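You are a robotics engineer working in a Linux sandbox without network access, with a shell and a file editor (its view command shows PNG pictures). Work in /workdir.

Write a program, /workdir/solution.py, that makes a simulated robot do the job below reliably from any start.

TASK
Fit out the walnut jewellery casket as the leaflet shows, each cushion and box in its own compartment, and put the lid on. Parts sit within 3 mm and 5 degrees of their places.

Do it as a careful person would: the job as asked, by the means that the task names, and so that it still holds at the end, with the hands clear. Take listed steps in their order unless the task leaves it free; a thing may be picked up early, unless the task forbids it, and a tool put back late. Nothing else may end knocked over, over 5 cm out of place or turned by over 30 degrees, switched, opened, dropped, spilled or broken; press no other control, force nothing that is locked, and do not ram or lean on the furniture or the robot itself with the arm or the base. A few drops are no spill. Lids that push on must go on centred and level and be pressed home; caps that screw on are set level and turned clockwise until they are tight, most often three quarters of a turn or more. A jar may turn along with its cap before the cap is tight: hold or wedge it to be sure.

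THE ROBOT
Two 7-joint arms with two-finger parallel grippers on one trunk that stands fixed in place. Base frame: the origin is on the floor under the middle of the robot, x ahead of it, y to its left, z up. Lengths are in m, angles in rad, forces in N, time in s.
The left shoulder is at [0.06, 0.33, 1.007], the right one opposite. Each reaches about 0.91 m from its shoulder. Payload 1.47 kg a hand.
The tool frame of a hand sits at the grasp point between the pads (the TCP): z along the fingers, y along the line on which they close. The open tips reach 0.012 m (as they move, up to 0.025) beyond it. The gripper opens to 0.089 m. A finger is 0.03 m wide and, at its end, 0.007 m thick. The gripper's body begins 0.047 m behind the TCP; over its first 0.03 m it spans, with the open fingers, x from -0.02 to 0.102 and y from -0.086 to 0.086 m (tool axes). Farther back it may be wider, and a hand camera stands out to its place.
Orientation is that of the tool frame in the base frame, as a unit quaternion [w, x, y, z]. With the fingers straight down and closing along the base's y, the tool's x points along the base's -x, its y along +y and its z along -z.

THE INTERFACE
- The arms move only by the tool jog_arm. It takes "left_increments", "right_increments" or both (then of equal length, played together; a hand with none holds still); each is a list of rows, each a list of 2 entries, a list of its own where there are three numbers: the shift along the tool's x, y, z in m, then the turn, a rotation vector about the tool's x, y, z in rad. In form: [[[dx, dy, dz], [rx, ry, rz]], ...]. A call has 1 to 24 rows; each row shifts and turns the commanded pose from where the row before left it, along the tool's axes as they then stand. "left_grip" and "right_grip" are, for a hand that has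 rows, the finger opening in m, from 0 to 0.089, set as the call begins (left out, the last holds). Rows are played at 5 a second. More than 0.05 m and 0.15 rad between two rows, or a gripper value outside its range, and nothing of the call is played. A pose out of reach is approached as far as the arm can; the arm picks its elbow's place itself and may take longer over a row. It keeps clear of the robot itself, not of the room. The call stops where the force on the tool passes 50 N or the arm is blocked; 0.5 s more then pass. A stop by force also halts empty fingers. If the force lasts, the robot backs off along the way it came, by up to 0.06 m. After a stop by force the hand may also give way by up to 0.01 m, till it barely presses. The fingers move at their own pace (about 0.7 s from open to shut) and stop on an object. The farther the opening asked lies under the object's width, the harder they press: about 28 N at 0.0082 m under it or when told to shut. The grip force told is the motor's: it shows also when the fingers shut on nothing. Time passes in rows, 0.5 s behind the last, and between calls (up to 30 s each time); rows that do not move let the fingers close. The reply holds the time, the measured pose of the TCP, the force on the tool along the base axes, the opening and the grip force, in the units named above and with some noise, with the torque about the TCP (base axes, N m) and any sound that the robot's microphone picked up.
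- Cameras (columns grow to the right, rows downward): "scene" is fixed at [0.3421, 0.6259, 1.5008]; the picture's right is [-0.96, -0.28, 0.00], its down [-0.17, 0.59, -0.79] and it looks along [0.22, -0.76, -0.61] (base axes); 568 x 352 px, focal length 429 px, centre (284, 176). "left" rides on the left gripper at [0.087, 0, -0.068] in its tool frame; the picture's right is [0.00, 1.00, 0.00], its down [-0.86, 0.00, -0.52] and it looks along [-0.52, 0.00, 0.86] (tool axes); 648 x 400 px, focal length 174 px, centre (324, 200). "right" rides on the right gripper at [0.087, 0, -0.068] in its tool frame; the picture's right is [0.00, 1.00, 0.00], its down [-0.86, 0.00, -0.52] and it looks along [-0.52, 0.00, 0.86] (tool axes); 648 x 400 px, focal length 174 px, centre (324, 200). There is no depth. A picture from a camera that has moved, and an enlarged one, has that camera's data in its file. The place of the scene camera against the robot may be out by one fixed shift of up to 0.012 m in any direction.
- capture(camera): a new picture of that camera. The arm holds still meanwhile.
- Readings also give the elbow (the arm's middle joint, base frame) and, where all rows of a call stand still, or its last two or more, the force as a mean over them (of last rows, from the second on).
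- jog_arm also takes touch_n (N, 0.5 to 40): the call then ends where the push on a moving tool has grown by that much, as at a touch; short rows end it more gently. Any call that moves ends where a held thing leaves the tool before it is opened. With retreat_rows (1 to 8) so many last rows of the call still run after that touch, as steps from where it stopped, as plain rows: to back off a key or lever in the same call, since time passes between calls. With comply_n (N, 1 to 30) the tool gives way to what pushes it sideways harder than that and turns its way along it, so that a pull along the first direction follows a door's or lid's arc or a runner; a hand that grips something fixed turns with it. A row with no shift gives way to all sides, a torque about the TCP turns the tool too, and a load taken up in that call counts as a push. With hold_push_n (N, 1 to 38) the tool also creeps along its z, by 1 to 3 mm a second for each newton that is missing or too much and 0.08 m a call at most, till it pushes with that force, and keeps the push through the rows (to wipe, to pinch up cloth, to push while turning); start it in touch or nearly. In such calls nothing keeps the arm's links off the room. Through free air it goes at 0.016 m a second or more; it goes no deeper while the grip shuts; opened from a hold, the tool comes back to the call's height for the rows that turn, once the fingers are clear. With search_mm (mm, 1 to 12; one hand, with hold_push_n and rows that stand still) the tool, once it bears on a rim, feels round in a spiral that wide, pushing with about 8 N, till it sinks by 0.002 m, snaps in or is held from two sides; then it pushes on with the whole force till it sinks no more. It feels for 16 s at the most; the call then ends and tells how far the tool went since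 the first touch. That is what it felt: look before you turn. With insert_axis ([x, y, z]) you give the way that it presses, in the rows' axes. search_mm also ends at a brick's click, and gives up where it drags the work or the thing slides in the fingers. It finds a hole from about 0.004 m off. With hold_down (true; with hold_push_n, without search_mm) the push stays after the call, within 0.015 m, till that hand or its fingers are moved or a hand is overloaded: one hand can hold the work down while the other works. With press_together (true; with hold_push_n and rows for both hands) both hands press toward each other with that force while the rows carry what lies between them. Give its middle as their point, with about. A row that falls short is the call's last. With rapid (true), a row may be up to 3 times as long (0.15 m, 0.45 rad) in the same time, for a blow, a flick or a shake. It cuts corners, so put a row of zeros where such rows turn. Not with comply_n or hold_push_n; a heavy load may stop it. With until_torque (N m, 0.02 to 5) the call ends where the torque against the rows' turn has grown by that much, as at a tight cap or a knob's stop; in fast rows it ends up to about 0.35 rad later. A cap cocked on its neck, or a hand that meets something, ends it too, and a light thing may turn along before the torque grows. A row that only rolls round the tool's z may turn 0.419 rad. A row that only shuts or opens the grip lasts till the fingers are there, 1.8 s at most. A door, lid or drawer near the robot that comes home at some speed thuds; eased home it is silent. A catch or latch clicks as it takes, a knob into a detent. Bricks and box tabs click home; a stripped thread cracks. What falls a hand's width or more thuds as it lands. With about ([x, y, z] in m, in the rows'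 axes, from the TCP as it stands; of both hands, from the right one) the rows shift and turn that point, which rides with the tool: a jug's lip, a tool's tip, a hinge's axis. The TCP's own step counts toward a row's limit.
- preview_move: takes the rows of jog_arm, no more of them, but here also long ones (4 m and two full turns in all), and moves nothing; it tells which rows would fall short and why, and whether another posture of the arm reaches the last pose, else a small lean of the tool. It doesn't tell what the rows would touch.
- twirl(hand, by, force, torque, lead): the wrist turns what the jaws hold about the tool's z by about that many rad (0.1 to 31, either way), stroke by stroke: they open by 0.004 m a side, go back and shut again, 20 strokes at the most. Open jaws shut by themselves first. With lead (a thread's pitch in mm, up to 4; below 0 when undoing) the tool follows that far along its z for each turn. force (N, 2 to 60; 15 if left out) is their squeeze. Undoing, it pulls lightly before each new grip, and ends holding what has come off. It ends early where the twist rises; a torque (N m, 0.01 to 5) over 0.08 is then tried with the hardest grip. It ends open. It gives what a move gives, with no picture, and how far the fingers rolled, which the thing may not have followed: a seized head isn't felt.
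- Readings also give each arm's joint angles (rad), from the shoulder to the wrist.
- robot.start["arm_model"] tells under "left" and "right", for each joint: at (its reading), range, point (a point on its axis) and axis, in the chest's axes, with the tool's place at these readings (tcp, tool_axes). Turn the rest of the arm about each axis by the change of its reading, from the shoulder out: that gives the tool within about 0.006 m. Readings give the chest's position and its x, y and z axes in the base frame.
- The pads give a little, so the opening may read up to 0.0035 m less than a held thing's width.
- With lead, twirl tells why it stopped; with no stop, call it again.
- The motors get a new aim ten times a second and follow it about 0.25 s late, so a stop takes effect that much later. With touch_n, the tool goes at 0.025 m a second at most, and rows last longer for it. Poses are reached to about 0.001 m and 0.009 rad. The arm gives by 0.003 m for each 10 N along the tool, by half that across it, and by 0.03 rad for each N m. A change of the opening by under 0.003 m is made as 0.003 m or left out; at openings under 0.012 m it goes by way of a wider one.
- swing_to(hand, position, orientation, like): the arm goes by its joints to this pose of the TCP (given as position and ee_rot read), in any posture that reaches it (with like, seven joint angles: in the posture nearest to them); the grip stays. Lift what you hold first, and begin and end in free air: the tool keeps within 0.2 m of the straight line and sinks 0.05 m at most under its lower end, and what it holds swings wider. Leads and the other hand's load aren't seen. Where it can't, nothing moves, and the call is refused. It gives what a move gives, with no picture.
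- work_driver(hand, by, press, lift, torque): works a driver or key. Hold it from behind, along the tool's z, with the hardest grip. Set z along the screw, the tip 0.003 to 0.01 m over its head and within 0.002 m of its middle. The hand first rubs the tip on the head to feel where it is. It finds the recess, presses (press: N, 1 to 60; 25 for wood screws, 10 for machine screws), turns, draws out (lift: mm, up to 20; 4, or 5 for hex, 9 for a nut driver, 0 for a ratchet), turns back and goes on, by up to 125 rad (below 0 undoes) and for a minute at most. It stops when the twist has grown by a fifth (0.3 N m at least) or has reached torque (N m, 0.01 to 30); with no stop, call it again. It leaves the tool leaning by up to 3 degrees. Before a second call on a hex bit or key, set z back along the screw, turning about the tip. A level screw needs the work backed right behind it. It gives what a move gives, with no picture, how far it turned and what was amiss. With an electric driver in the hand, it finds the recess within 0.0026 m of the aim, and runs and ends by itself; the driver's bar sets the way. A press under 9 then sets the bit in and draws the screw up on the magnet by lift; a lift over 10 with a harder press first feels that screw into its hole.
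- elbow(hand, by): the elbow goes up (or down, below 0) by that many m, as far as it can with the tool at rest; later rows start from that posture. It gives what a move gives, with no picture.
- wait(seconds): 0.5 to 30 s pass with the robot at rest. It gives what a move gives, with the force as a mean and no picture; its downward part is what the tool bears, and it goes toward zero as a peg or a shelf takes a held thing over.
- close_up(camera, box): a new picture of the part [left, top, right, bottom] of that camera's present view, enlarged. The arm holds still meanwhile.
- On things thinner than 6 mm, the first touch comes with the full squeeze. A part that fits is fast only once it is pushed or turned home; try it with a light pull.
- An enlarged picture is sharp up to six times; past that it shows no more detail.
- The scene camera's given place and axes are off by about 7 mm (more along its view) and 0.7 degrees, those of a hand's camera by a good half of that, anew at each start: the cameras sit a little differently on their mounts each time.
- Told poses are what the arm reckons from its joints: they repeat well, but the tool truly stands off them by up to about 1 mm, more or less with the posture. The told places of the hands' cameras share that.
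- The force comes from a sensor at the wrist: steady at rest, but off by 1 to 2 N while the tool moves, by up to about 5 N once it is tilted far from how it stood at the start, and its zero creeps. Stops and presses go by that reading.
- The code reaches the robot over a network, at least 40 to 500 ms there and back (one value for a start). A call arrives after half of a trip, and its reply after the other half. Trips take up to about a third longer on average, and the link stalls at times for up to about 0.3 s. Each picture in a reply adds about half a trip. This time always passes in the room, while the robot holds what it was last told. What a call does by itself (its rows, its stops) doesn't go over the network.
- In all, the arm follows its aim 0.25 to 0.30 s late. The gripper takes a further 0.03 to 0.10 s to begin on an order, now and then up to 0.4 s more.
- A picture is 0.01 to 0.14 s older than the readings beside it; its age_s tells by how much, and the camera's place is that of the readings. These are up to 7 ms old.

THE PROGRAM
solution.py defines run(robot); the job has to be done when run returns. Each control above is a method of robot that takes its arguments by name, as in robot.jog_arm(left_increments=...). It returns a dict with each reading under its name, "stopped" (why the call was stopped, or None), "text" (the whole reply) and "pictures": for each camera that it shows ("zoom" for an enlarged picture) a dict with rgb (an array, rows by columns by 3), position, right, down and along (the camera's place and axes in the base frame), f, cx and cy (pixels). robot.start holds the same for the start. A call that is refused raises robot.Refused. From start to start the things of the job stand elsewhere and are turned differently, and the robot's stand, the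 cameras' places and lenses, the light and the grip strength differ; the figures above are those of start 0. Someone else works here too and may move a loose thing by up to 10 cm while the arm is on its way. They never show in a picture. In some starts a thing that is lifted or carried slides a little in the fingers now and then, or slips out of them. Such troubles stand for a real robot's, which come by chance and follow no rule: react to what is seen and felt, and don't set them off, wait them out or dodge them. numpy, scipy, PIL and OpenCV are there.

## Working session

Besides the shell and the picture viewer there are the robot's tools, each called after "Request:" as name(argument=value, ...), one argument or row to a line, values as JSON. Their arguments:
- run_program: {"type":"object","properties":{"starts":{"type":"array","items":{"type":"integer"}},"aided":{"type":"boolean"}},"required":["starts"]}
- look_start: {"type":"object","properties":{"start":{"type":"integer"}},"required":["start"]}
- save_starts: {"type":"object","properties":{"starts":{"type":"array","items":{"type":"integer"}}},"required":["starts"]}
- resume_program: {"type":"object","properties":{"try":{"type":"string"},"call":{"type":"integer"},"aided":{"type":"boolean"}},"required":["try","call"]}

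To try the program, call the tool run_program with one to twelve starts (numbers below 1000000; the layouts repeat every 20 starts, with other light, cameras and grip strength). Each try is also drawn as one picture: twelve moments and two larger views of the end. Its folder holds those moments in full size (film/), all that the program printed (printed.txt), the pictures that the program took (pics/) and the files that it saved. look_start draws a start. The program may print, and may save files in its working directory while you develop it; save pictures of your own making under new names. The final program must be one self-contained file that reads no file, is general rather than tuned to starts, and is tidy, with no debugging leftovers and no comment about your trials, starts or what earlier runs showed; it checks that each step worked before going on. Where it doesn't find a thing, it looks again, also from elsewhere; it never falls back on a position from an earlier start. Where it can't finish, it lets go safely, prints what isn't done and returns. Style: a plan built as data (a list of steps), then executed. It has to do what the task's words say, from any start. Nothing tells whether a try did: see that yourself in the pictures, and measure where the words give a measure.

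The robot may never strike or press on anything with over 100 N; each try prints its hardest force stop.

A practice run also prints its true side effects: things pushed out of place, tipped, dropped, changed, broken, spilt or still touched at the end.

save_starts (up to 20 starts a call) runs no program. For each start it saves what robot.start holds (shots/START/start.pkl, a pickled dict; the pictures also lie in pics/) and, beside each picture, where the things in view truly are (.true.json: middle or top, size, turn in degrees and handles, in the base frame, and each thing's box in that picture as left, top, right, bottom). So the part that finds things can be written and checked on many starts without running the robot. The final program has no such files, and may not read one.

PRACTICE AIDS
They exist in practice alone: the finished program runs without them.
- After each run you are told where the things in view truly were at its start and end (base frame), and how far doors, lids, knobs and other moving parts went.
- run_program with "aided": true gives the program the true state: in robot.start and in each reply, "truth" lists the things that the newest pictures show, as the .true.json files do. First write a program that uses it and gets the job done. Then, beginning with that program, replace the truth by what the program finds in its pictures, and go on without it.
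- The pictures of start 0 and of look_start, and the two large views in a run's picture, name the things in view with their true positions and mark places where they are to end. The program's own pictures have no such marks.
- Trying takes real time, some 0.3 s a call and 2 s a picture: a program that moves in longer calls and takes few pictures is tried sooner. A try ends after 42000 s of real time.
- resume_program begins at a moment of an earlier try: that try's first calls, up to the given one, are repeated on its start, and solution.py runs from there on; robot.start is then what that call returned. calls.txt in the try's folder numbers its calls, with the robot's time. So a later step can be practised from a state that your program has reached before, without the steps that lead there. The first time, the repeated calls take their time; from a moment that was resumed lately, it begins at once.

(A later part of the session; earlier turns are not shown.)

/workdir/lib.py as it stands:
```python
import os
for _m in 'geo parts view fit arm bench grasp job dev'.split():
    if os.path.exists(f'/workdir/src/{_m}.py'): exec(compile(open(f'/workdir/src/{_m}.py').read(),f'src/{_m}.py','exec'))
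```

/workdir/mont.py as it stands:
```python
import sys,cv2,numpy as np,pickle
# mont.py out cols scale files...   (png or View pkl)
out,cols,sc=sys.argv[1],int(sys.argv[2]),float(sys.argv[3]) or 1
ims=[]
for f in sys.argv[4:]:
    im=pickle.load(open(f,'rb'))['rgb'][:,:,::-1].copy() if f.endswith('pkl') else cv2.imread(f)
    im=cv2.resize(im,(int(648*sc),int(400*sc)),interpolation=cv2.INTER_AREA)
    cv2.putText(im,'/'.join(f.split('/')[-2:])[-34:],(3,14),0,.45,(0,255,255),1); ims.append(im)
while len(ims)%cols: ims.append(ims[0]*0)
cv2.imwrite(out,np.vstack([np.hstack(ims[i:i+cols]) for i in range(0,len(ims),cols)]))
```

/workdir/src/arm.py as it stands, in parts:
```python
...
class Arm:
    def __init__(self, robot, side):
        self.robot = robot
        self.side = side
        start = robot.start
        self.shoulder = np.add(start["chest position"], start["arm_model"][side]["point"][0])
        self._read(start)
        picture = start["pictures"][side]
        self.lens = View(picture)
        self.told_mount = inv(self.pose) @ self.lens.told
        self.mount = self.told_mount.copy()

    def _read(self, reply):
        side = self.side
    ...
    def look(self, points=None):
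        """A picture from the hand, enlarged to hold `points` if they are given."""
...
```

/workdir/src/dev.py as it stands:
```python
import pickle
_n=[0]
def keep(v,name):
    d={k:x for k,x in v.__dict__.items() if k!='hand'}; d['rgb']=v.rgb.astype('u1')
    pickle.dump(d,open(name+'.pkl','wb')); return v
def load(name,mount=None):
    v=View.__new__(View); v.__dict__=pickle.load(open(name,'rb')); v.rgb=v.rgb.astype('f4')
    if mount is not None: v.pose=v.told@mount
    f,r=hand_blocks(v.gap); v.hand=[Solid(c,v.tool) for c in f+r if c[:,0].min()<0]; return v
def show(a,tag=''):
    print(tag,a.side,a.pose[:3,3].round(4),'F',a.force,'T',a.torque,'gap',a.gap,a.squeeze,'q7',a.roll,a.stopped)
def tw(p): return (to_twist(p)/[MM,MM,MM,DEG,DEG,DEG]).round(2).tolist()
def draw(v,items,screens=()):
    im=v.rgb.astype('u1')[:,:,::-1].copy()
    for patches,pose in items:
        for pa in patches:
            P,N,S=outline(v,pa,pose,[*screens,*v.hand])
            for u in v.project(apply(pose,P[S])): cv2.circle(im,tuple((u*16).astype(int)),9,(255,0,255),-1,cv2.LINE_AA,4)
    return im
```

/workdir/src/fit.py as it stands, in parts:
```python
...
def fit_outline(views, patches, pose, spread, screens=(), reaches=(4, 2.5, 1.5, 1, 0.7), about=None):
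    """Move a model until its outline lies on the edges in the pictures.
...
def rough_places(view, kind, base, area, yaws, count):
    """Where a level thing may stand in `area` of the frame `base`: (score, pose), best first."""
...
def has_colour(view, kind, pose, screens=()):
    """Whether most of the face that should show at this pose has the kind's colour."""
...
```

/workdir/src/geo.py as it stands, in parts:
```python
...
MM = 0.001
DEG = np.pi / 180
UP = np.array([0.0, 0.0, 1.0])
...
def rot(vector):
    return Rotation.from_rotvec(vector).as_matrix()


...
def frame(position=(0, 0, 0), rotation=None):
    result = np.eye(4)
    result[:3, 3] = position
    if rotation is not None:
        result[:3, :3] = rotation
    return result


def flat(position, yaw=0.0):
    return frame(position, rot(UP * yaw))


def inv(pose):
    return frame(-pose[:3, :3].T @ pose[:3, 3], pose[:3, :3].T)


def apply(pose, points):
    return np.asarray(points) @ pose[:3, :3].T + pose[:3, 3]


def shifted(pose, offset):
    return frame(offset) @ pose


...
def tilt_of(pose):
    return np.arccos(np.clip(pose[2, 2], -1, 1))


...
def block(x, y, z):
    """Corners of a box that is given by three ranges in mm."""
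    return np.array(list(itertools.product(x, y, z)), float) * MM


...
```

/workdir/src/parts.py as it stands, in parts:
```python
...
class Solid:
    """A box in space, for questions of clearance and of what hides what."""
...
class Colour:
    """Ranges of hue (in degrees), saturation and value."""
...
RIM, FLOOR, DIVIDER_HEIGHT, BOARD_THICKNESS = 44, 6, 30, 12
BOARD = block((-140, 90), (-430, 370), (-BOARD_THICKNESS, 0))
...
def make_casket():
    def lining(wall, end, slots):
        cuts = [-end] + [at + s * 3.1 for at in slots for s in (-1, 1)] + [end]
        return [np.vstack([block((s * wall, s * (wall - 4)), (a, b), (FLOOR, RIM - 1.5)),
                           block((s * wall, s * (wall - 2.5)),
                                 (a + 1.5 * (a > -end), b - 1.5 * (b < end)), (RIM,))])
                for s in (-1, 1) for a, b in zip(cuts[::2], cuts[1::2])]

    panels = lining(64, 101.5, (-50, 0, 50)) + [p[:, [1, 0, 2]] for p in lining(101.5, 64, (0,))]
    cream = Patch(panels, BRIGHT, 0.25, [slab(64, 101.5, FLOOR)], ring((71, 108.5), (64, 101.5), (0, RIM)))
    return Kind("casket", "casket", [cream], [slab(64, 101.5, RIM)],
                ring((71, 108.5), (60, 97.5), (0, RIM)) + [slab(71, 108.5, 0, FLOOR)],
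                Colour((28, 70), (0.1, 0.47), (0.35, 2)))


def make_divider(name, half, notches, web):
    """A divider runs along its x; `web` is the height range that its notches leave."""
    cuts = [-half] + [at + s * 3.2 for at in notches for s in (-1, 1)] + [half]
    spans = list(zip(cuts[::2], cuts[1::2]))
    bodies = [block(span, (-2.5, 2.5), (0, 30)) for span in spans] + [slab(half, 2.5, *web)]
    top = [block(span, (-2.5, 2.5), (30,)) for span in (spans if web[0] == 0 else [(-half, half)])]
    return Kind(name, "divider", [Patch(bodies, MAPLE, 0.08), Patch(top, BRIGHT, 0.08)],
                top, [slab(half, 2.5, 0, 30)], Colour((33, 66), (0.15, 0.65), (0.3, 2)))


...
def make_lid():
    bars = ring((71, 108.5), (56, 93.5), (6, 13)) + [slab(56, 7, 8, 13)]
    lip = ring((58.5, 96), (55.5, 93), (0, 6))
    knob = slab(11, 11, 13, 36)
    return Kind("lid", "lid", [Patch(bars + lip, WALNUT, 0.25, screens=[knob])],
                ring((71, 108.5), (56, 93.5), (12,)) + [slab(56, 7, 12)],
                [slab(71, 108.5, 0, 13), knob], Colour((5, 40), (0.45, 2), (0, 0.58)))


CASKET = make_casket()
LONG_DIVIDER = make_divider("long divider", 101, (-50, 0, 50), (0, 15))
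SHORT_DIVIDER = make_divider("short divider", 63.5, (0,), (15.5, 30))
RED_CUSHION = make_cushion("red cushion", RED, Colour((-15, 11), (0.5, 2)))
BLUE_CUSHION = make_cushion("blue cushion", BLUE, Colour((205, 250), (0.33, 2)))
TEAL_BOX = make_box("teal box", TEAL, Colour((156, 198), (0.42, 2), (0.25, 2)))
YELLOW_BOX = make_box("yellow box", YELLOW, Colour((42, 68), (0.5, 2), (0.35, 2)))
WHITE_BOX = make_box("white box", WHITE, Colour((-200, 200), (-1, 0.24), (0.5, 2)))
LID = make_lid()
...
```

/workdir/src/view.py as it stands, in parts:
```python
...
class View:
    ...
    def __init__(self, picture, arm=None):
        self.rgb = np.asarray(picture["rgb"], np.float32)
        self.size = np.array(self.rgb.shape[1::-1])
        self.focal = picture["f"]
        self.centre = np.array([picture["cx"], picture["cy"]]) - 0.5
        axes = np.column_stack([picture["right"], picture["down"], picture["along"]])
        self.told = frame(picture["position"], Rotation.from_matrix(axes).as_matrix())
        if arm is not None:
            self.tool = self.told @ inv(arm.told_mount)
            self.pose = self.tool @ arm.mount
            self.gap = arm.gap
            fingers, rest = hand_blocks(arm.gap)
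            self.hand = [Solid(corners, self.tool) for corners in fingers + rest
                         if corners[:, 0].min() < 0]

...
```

```bash
cd /workdir && python - <<'E'
p=open('src/parts.py').read()
p=p.replace("Colour((28, 70), (0.1, 0.47), (0.35, 2))","Colour((31, 100), (-1, 0.62), (0.2, 2))")
p=p.replace("Colour((33, 66), (0.15, 0.65), (0.3, 2))","Colour((32, 70), (0.05, 0.68), (0.2, 2))")
p=p.replace("Colour((5, 40), (0.45, 2), (0, 0.58))","Colour((0, 36), (0.5, 2), (0, 0.66))")
p=p.replace("Colour((156, 198), (0.42, 2), (0.25, 2))","Colour((163, 200), (0.42, 2), (0.25, 2))")
open('src/parts.py','w').write(p)
v=open('src/view.py').read()
v=v.replace("            self.tool = self.told","            self.rgb = self.rgb * arm.balance\n            self.tool = self.told")
open('src/view.py','w').write(v)
a=open('src/arm.py').read()
a=a.replace("        self.mount = self.told_mount.copy()\n","        self.mount = self.told_mount.copy()\n        self.balance = np.ones(3, np.float32)\n")
a+='''
    def set_white_balance(self):
        """Take most of the colour cast out, by the white gripper body at the picture's foot."""
        rgb = self.look().rgb
        rows, columns = rgb.shape[:2]
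        white = np.median(rgb[-rows // 8:, columns // 3:-columns // 3], axis=(0, 1))
        self.balance = self.balance * (white.max() / white) ** 0.7
'''
open('src/arm.py','w').write(a)
d=open('src/dev.py').read()
d=d.replace("v.rgb.astype('u1')","np.clip(v.rgb,0,255).astype('u1')")
open('src/dev.py','w').write(d)
E
cat > t5.py <<'E'
from lib import *
import time,sys
def resting_poses(base,kind,rough):
    if kind.form in ('divider','lid'):
        for dy in (0,3,-3): yield rough@frame((0,dy*MM,0)),(8,8,.5,.3,.3,4)
        return
    place=apply(inv(base),rough[:3,3]); off=place-BOARD.mean(0); beyond=np.abs(off)-np.ptp(BOARD,axis=0)/2
    for turn in (0,90,30,-30,60,-60):
        level=rough@flat((0,0,0),turn*DEG)
        if beyond[:2].max()<12: yield level,(10,10,.7,.5,.5,15)
        for axis in (0,1):
            if beyond[axis]>-12:
                out=base[:3,axis]*np.sign(off[axis])
                yield frame(level[:3,3]-7*MM*(out+UP),rot(np.cross(UP,out)*22*DEG)@level[:3,:3]),(10,10,4,10,10,15)
        if beyond[:2].max()>12: yield shifted(level,-BOARD_THICKNESS*MM*UP),(10,10,1,.5,.5,15)
cal=pickle.load(open('cal.pkl','rb'))
ims=[]
for s in (0,2,6,10,13,14,17,19):
    D=f'runs/009_start{s}/'; Ct,T,M,st=pickle.load(open(D+'truth.pkl','rb'))
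    for side,nm,area in (('right','outz',block((-190,190),(-560,-100),(0,))),('left','outz',block((-190,190),(20,540),(0,))),('left','mid',block((-190,130),(-200,200),(0,)))):
        C,m=cal[s,side]
        if s==13: C,m=Ct,np.eye(4)
        g=np.median(load(D+side+'_out.pkl').rgb[350:395,216:432].reshape(-1,3),0)
        v=load(D+f'{side}_{nm}.pkl',m); v.rgb*=(g.max()/g)**.7
        scr=[Solid(c,C) for c in CASKET.bulk]; o=[]; t0=time.time(); items=[]
        for k in (RED_CUSHION,BLUE_CUSHION,TEAL_BOX,YELLOW_BOX,WHITE_BOX,LID,LONG_DIVIDER,SHORT_DIVIDER):
            yaws=np.arange(0,180,15 if k.form in('box','cushion') else 3)*DEG
            for sc,p in rough_places(v,k,C,area,yaws,8 if k.form=='divider' else 3):
                if not has_colour(v,k,p,scr): continue
                best=None
                for st_,spread in resting_poses(C,k,p):
                    F=fit_outline([v],k.patches,st_,spread,scr,reaches=(8,6,4,2.5,1.5,1))
                    if best is None or F.quality>best.quality: best=F
                    if F.quality>.8: break
                F=best
                if F.quality>.4:
                    c=apply(F.pose,[0,0,.015]); e=min(np.linalg.norm(c-t['centre']) for t in T if (k.name if k.form=='divider' else k.form) in t['name'])*1000
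                    o.append(f"{k.name[:3]}{'' if e<6 else '!!'+str(tw(inv(C)@F.pose)[:2])}:{sc:.2f}/{F.quality:.2f}/{e:.0f}"+(f'/T{tilt_of(F.pose)/DEG:.0f}' if tilt_of(F.pose)>.05 else '')); items.append((k.patches,F.pose))
        print(s,side[0],nm,*o,round(time.time()-t0,1))
        cv2.imwrite(f'v/d_{s}_{side}_{nm}.png',draw(v,items,scr))
E
python t5.py
```

```text
0 r outz red:0.89/0.93/1 red:0.89/0.92/1 red:0.64/0.95/1 blu!![-7.63, -324.64]:0.70/0.82/7/T8 blu:0.67/0.86/1 whi!![111.84, -216.45]:0.58/0.50/417/T15 lon!![-136.26, -109.35]:0.84/0.70/248 lon!![-135.97, -259.34]:0.74/0.48/200 lon!![-39.15, -413.93]:0.55/0.41/189 lon:0.38/0.95/2 lon!![63.48, -216.3]:0.37/0.50/39 lon!![-98.33, -243.21]:0.30/0.55/163 sho!![-135.67, -108.35]:0.92/0.66/117 sho!![-135.68, -284.21]:0.84/0.66/75 sho!![-135.62, -352.68]:0.74/0.58/138 sho!![-37.07, -413.95]:0.66/0.41/194 sho:0.51/0.89/1 sho:0.50/0.92/2 sho:0.49/0.88/1 3.0
0 l outz tea:0.76/0.90/1 yel!![-121.66, 204.94]:0.66/0.82/10/T18 whi:0.78/1.00/1 lid:0.71/0.70/4 lon!![-134.05, 24.89]:0.77/0.62/343 lon!![-66.47, 9.95]:0.67/0.46/296 lon!![-133.79, 269.57]:0.45/0.47/561 lon!![-133.81, 163.82]:0.36/0.44/463 sho!![-133.32, 55.23]:0.85/0.56/277 sho!![-72.49, 361.98]:0.63/0.48/582 sho!![-133.5, 317.16]:0.56/0.57/538 sho!![-133.07, 124.53]:0.44/0.40/346 2.6
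0 l mid tea:0.47/0.67/1 yel!![-104.18, 201.28]:0.44/0.46/17/T21 lid!![10.13, 154.62]:0.31/0.41/100 lon!![-125.19, -154.47]:0.71/0.42/215 lon!![-125.11, -104.07]:0.71/0.44/243 lon!![71.35, -163.14]:0.46/0.69/92 lon!![64.92, -203.98]:0.43/0.63/51 sho!![-125.17, 24.37]:0.85/0.53/246 sho!![-125.24, -188.69]:0.84/0.62/41 sho!![-125.04, -40.0]:0.80/0.40/182 sho!![71.22, -177.29]:0.56/0.60/73 sho!![-70.01, 43.99]:0.47/0.85/265 3.3
2 r outz red:0.66/0.93/1 blu:0.80/0.98/1/T37 blu:0.72/0.80/1 whi!![107.17, -167.12]:0.55/0.43/348/T26 lon!![-133.73, -262.12]:0.85/0.66/199 lon!![-133.43, -317.41]:0.85/0.60/208 lon!![65.25, -317.4]:0.42/0.44/63 lon:0.41/0.92/2 sho!![-133.13, -300.37]:0.91/0.65/88 sho!![64.63, -355.01]:0.56/0.44/145 sho:0.53/0.95/2 sho:0.52/0.86/2 sho:0.47/0.95/2 2.9
2 l outz red!![-111.88, 29.05]:0.60/0.44/33 tea:0.68/0.99/1 yel:0.79/0.95/1 whi:0.83/1.00/0 whi!![-159.95, 236.8]:0.57/0.42/60/T31 lid:0.65/0.77/4 lon!![-136.3, 140.83]:0.73/0.70/444 lon!![-136.31, 200.61]:0.69/0.61/497 sho!![-135.97, 140.46]:0.83/0.77/362 sho!![-74.67, 362.55]:0.69/0.52/583 sho!![-135.69, 231.77]:0.64/0.56/453 sho!![48.59, 281.62]:0.41/0.44/502 2.7
2 l mid red:0.84/0.86/0 tea:0.69/0.85/1 whi!![-165.7, 164.0]:0.46/0.51/89/T18 lid!![10.06, 154.74]:0.32/0.41/101 lon!![-126.27, -146.05]:0.73/0.44/220 lon!![-132.78, -28.43]:0.53/0.44/300 lon!![-136.79, 3.59]:0.47/0.52/328 sho!![-126.27, -175.19]:0.82/0.58/53 sho!![-126.5, 178.65]:0.77/0.44/399 sho!![-126.24, -111.6]:0.74/0.47/112 sho!![-126.53, 86.89]:0.57/0.41/308 sho!![-42.01, -206.69]:0.55/0.75/13 2.6
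6 r outz red:0.87/0.95/2 red:0.66/0.68/4/T24 red:0.63/0.92/2 blu:0.69/0.72/2/T20 blu:0.63/0.95/2 whi!![124.79, -190.18]:0.59/0.49/376/T18 lon!![-134.35, -106.8]:0.78/0.67/248 lon!![-134.38, -264.78]:0.73/0.61/200 lon:0.48/0.95/2 lon!![65.93, -304.48]:0.42/0.56/51 lon!![-95.87, -181.2]:0.38/0.57/177 lon!![-96.05, -244.71]:0.38/0.62/162 sho!![-133.63, -107.51]:0.84/0.69/118 sho!![-133.78, -248.63]:0.82/0.66/47 sho!![-133.84, -280.25]:0.81/0.69/71 sho!![-133.71, -354.36]:0.76/0.61/140 sho:0.63/1.00/2 sho!![-72.66, -415.55]:0.53/0.49/197 sho!![-72.69, -415.55]:0.53/0.49/197 sho!![-72.82, -415.55]:0.53/0.49/197 3.5
6 l outz tea:0.75/0.99/1 yel:0.79/0.94/1 whi:0.76/0.97/1/T21 whi!![35.04, 286.13]:0.51/0.45/170 lid:0.54/0.81/3 lid!![10.85, 153.41]:0.27/0.43/102 lon!![-133.77, 251.9]:0.74/0.45/544 lon!![-132.85, 182.78]:0.70/0.52/480 lon!![-132.77, 84.33]:0.69/0.42/392 lon!![-133.82, 128.76]:0.65/0.42/432 lon!![-133.48, 27.37]:0.64/0.54/345 sho!![-132.79, 293.94]:0.86/0.60/515 sho!![-132.7, 108.28]:0.74/0.60/330 sho!![-132.84, 224.8]:0.72/0.46/446 sho!![-132.7, 27.05]:0.66/0.71/249 2.7
6 l mid tea:0.74/0.74/1 yel!![-111.39, 180.15]:0.56/0.46/13/T14 whi!![-152.56, 181.0]:0.43/0.45/54/T28 lid!![10.14, 154.57]:0.31/0.45/101 lon!![-134.8, -5.68]:0.64/0.46/319 lon!![-42.22, -203.25]:0.62/0.70/118 sho!![-42.17, -201.25]:0.84/0.64/19 sho!![-125.36, -192.26]:0.82/0.56/40 sho!![-125.05, 3.93]:0.74/0.50/226 sho!![71.01, -177.75]:0.49/0.66/72 3.5
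10 r outz red:0.88/0.94/1 red:0.67/0.82/0 blu:0.78/0.87/1 blu:0.70/0.81/5/T6 whi!![117.02, -206.41]:0.56/0.50/383/T16 whi!![-155.61, -262.0]:0.49/0.40/367/T30 lon!![-135.1, -123.65]:0.90/0.69/239 lon!![-135.12, -277.17]:0.82/0.65/201 lon!![-134.97, -316.16]:0.81/0.64/209 lon:0.48/0.91/1 lon!![64.43, -304.5]:0.46/0.42/49 lon!![64.72, -204.38]:0.37/0.63/51 sho!![-134.59, -127.66]:0.94/0.68/99 sho!![-134.56, -155.96]:0.94/0.69/74 sho!![-134.44, -353.58]:0.87/0.67/138 sho:0.55/0.78/1 sho:0.52/0.85/1 sho!![63.51, -353.74]:0.51/0.42/143 sho!![64.78, -292.16]:0.45/0.68/89 3.1
10 l outz tea:0.75/0.99/1 yel:0.67/0.91/2 whi:0.76/1.00/2 whi!![32.93, 285.69]:0.51/0.44/171 lid:0.67/0.78/4 lon!![-135.63, 75.34]:0.66/0.62/385 lon!![-136.56, 317.72]:0.62/0.41/605 lon!![-135.71, 159.84]:0.57/0.50/459 lon!![-135.49, 141.13]:0.57/0.52/443 sho!![-135.08, 288.07]:0.91/0.63/508 sho!![-135.24, 98.28]:0.72/0.67/319 sho!![-135.43, 29.1]:0.71/0.85/251 sho!![-134.94, 208.35]:0.55/0.42/429 2.6
10 l mid tea!![-109.96, 105.39]:0.68/0.79/11/T9 yel:0.53/0.91/2 whi!![132.46, -36.35]:0.39/0.42/277 lid!![9.58, 154.14]:0.29/0.47/103 lon!![-135.81, 1.31]:0.70/0.57/325 sho!![-125.24, 5.17]:0.83/0.55/226 sho!![-125.55, -185.45]:0.83/0.61/45 sho!![-42.12, -199.33]:0.58/0.72/19 sho!![70.67, -179.79]:0.57/0.67/67 3.0
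13 r outz red:0.88/0.87/2 red:0.78/0.82/4 blu:0.76/0.91/4 blu!![68.14, -427.12]:0.65/0.52/8/T14 tea:0.57/0.99/2 whi!![110.17, -211.37]:0.60/0.48/257/T15 whi!![104.49, -160.89]:0.56/0.41/233/T25 whi!![173.4, -237.8]:0.52/0.47/323 lon!![-133.53, -246.32]:0.70/0.50/201 lon!![63.17, -290.34]:0.49/0.53/37 lon:0.44/0.67/5 lon!![62.1, -202.27]:0.33/0.56/52 lon!![-95.64, -244.02]:0.32/0.51/163 sho!![-133.11, -218.72]:0.88/0.78/37 sho!![62.99, -328.93]:0.57/0.52/120 sho:0.54/0.69/3 sho:0.53/0.82/1 sho!![-131.56, -351.52]:0.52/0.53/136 sho:0.51/0.76/4 sho!![62.36, -234.12]:0.43/0.72/50 3.1
13 l outz yel:0.78/0.94/4 whi:0.75/0.89/6 lid:0.53/0.76/5 lon!![-132.76, 153.09]:0.82/0.58/453 lon!![-132.21, 21.08]:0.70/0.64/340 sho!![-132.38, 189.99]:0.92/0.50/412 sho!![-131.19, 28.46]:0.78/0.80/251 sho!![-57.0, 20.3]:0.48/0.78/241 sho!![4.0, 78.64]:0.46/0.67/298 sho!![-133.72, 297.13]:0.43/0.44/519 2.8
13 l mid tea:0.60/0.58/5 lon!![-122.18, -124.19]:0.56/0.41/229 lon!![-122.94, -18.83]:0.55/0.46/302 lon!![-122.74, -73.88]:0.54/0.47/262 sho!![-124.73, 169.26]:0.87/0.50/391 sho!![-123.57, 20.05]:0.83/0.55/242 sho!![-121.76, -193.59]:0.74/0.66/37 sho!![-38.96, -197.29]:0.62/0.63/23 sho!![74.64, -185.96]:0.60/0.68/69 3.0
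14 r outz red:0.63/0.94/1/T20 red:0.62/0.89/0 red:0.62/0.89/0 blu:0.84/0.95/1/T20 blu!![-3.96, -324.5]:0.70/0.82/9/T5 whi!![115.93, -191.91]:0.56/0.47/372/T18 whi!![173.57, -214.22]:0.51/0.44/426/T18 lon!![-134.85, -127.66]:0.88/0.69/236 lon!![-134.44, -316.36]:0.88/0.63/208 lon!![-134.64, -275.33]:0.88/0.61/200 lon!![-134.75, -178.36]:0.88/0.67/213 lon!![-134.78, -224.68]:0.88/0.69/201 lon!![65.25, -297.45]:0.41/0.46/42 lon:0.36/0.94/2 lon!![65.37, -218.61]:0.36/0.47/37 sho!![-133.93, -353.8]:0.95/0.58/138 sho!![-134.23, -187.91]:0.93/0.70/49 sho!![-134.24, -165.27]:0.93/0.71/66 sho!![-134.25, -128.04]:0.92/0.69/100 sho!![-134.11, -268.46]:0.91/0.65/61 sho:0.54/0.93/1 sho:0.50/0.84/1 sho!![64.52, -333.87]:0.49/0.49/125 3.4
14 l outz tea:0.68/1.00/1 yel:0.67/1.00/1 whi:0.76/0.99/1 whi!![40.02, 265.14]:0.47/0.44/136 lid:0.53/0.73/4 lon!![-134.76, 218.18]:0.91/0.52/514 lon!![-134.86, 98.67]:0.81/0.70/406 lon!![-134.56, 267.27]:0.78/0.48/559 lon!![-37.8, 361.47]:0.78/0.41/625 lon!![-135.64, 48.51]:0.75/0.80/364 sho!![-134.22, 255.23]:0.97/0.48/477 sho!![-134.37, 166.05]:0.94/0.63/388 sho!![-5.25, 361.5]:0.81/0.50/582 sho!![-134.69, 25.43]:0.74/0.76/249 sho!![62.4, 170.45]:0.61/0.56/394 sho!![-115.51, 361.33]:0.55/0.51/582 3.1
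14 l mid tea:0.66/0.73/1 yel:0.66/1.00/1 whi!![-31.5, -62.03]:0.39/0.49/181/T17 lon!![-136.23, -7.77]:0.76/0.65/319 lon!![-125.89, -68.52]:0.76/0.48/267 lon!![-126.04, -110.52]:0.76/0.47/239 lon!![-126.05, -157.95]:0.76/0.48/214 sho!![-125.88, -33.12]:0.91/0.52/190 sho!![-125.88, 2.83]:0.90/0.53/225 sho!![-125.78, 185.67]:0.89/0.61/407 sho!![-126.02, -188.19]:0.88/0.71/43 sho!![-41.96, -204.35]:0.73/0.75/16 sho!![70.65, 180.92]:0.70/0.49/406 sho!![70.35, 113.9]:0.49/0.51/339 sho!![70.87, -176.48]:0.48/0.63/73 3.1
17 r outz red:0.85/0.92/1 red:0.63/0.90/0 blu:0.71/0.97/2/T22 blu:0.66/0.82/1 lon!![-134.69, -105.86]:0.78/0.44/249 lon!![-134.24, -242.74]:0.72/0.59/199 lon!![-134.06, -296.76]:0.65/0.46/203 lon:0.37/0.93/0 lon!![65.28, -291.11]:0.36/0.53/36 sho!![-133.4, -280.3]:0.87/0.65/70 sho!![-133.6, -106.77]:0.84/0.56/120 sho!![-40.6, -415.53]:0.80/0.43/195 sho:0.51/0.82/0 sho:0.49/0.97/0 sho:0.49/0.81/0 3.0
17 l outz tea:0.42/0.92/2 yel:0.78/0.82/5/T9 whi:0.59/0.94/1 whi!![34.35, 285.98]:0.49/0.45/178 lon!![-134.88, 260.13]:0.63/0.63/552 lon!![-134.8, 212.47]:0.60/0.66/508 lon!![-134.86, 185.74]:0.59/0.63/483 lon!![-134.72, 317.93]:0.59/0.40/606 lon!![-135.01, 152.45]:0.57/0.76/453 sho!![-134.36, 295.24]:0.92/0.76/516 sho!![-134.45, 114.93]:0.78/0.69/337 2.7
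17 l mid tea:0.78/0.93/1 lon!![-131.7, -112.52]:0.56/0.43/242 lon!![-135.77, -1.76]:0.44/0.42/322 lon!![65.09, -204.01]:0.40/0.57/51 sho!![-125.88, -190.13]:0.76/0.65/41 sho!![-69.65, 46.0]:0.53/0.87/267 sho!![64.74, -176.21]:0.52/0.57/68 sho!![13.31, -199.06]:0.44/0.50/21 sho!![-41.77, -205.39]:0.44/0.73/14 2.1
19 r outz red:0.88/0.93/1 red:0.51/0.69/3 blu!![-4.59, -325.21]:0.69/0.80/8/T6 blu!![7.44, -407.42]:0.61/0.43/8 blu:0.59/0.83/1 whi!![-151.63, -249.38]:0.44/0.44/253/T28 lon!![-134.96, -112.89]:0.87/0.47/245 lon!![-134.73, -149.92]:0.86/0.74/226 lon!![-134.71, -315.92]:0.84/0.70/208 lon!![-134.68, -248.63]:0.82/0.68/200 lon!![-35.54, -414.55]:0.44/0.42/188 sho!![-134.13, -120.75]:0.91/0.82/106 sho!![-134.18, -353.43]:0.91/0.71/139 sho!![-74.05, -414.58]:0.64/0.54/196 sho!![-74.17, -414.58]:0.64/0.54/196 sho:0.58/0.81/0 sho:0.53/0.85/1 sho:0.45/0.85/1 sho!![65.46, -317.2]:0.41/0.54/110 3.3
19 l outz tea!![-113.63, 8.94]:0.59/0.45/9 yel:0.76/0.93/0 whi:0.79/1.00/1/T20 lid:0.61/0.79/3 lon!![-134.62, 254.77]:0.80/0.51/548 lon!![-134.92, 211.56]:0.79/0.47/508 lon!![-134.96, 166.15]:0.79/0.60/466 sho!![-134.37, 128.74]:0.95/0.76/351 sho!![-134.18, 149.83]:0.94/0.56/372 sho!![-134.46, 291.47]:0.78/0.50/513 sho!![-134.2, 232.41]:0.75/0.41/454 sho!![49.19, 292.36]:0.50/0.41/514 3.0
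19 l mid tea:0.74/0.86/0 whi!![-30.62, -60.88]:0.38/0.47/115/T27 lon!![-127.09, 149.92]:0.57/0.47/448 lon!![-135.74, -4.41]:0.49/0.57/321 sho!![-125.2, -186.96]:0.84/0.63/44 sho!![-130.45, 92.34]:0.65/0.43/314 sho!![-123.86, 189.95]:0.59/0.52/411 sho!![-133.68, -88.84]:0.57/0.41/137 sho!![-42.05, -199.16]:0.47/0.55/22 sho!![64.47, -206.45]:0.45/0.54/53 2.4
```

```bash
cd /workdir && python mont.py v/a.png 2 1 v/d_17_left_outz.png v/d_19_left_outz.png v/d_19_right_outz.png v/d_0_left_outz.png
```

```text
(no output)
```

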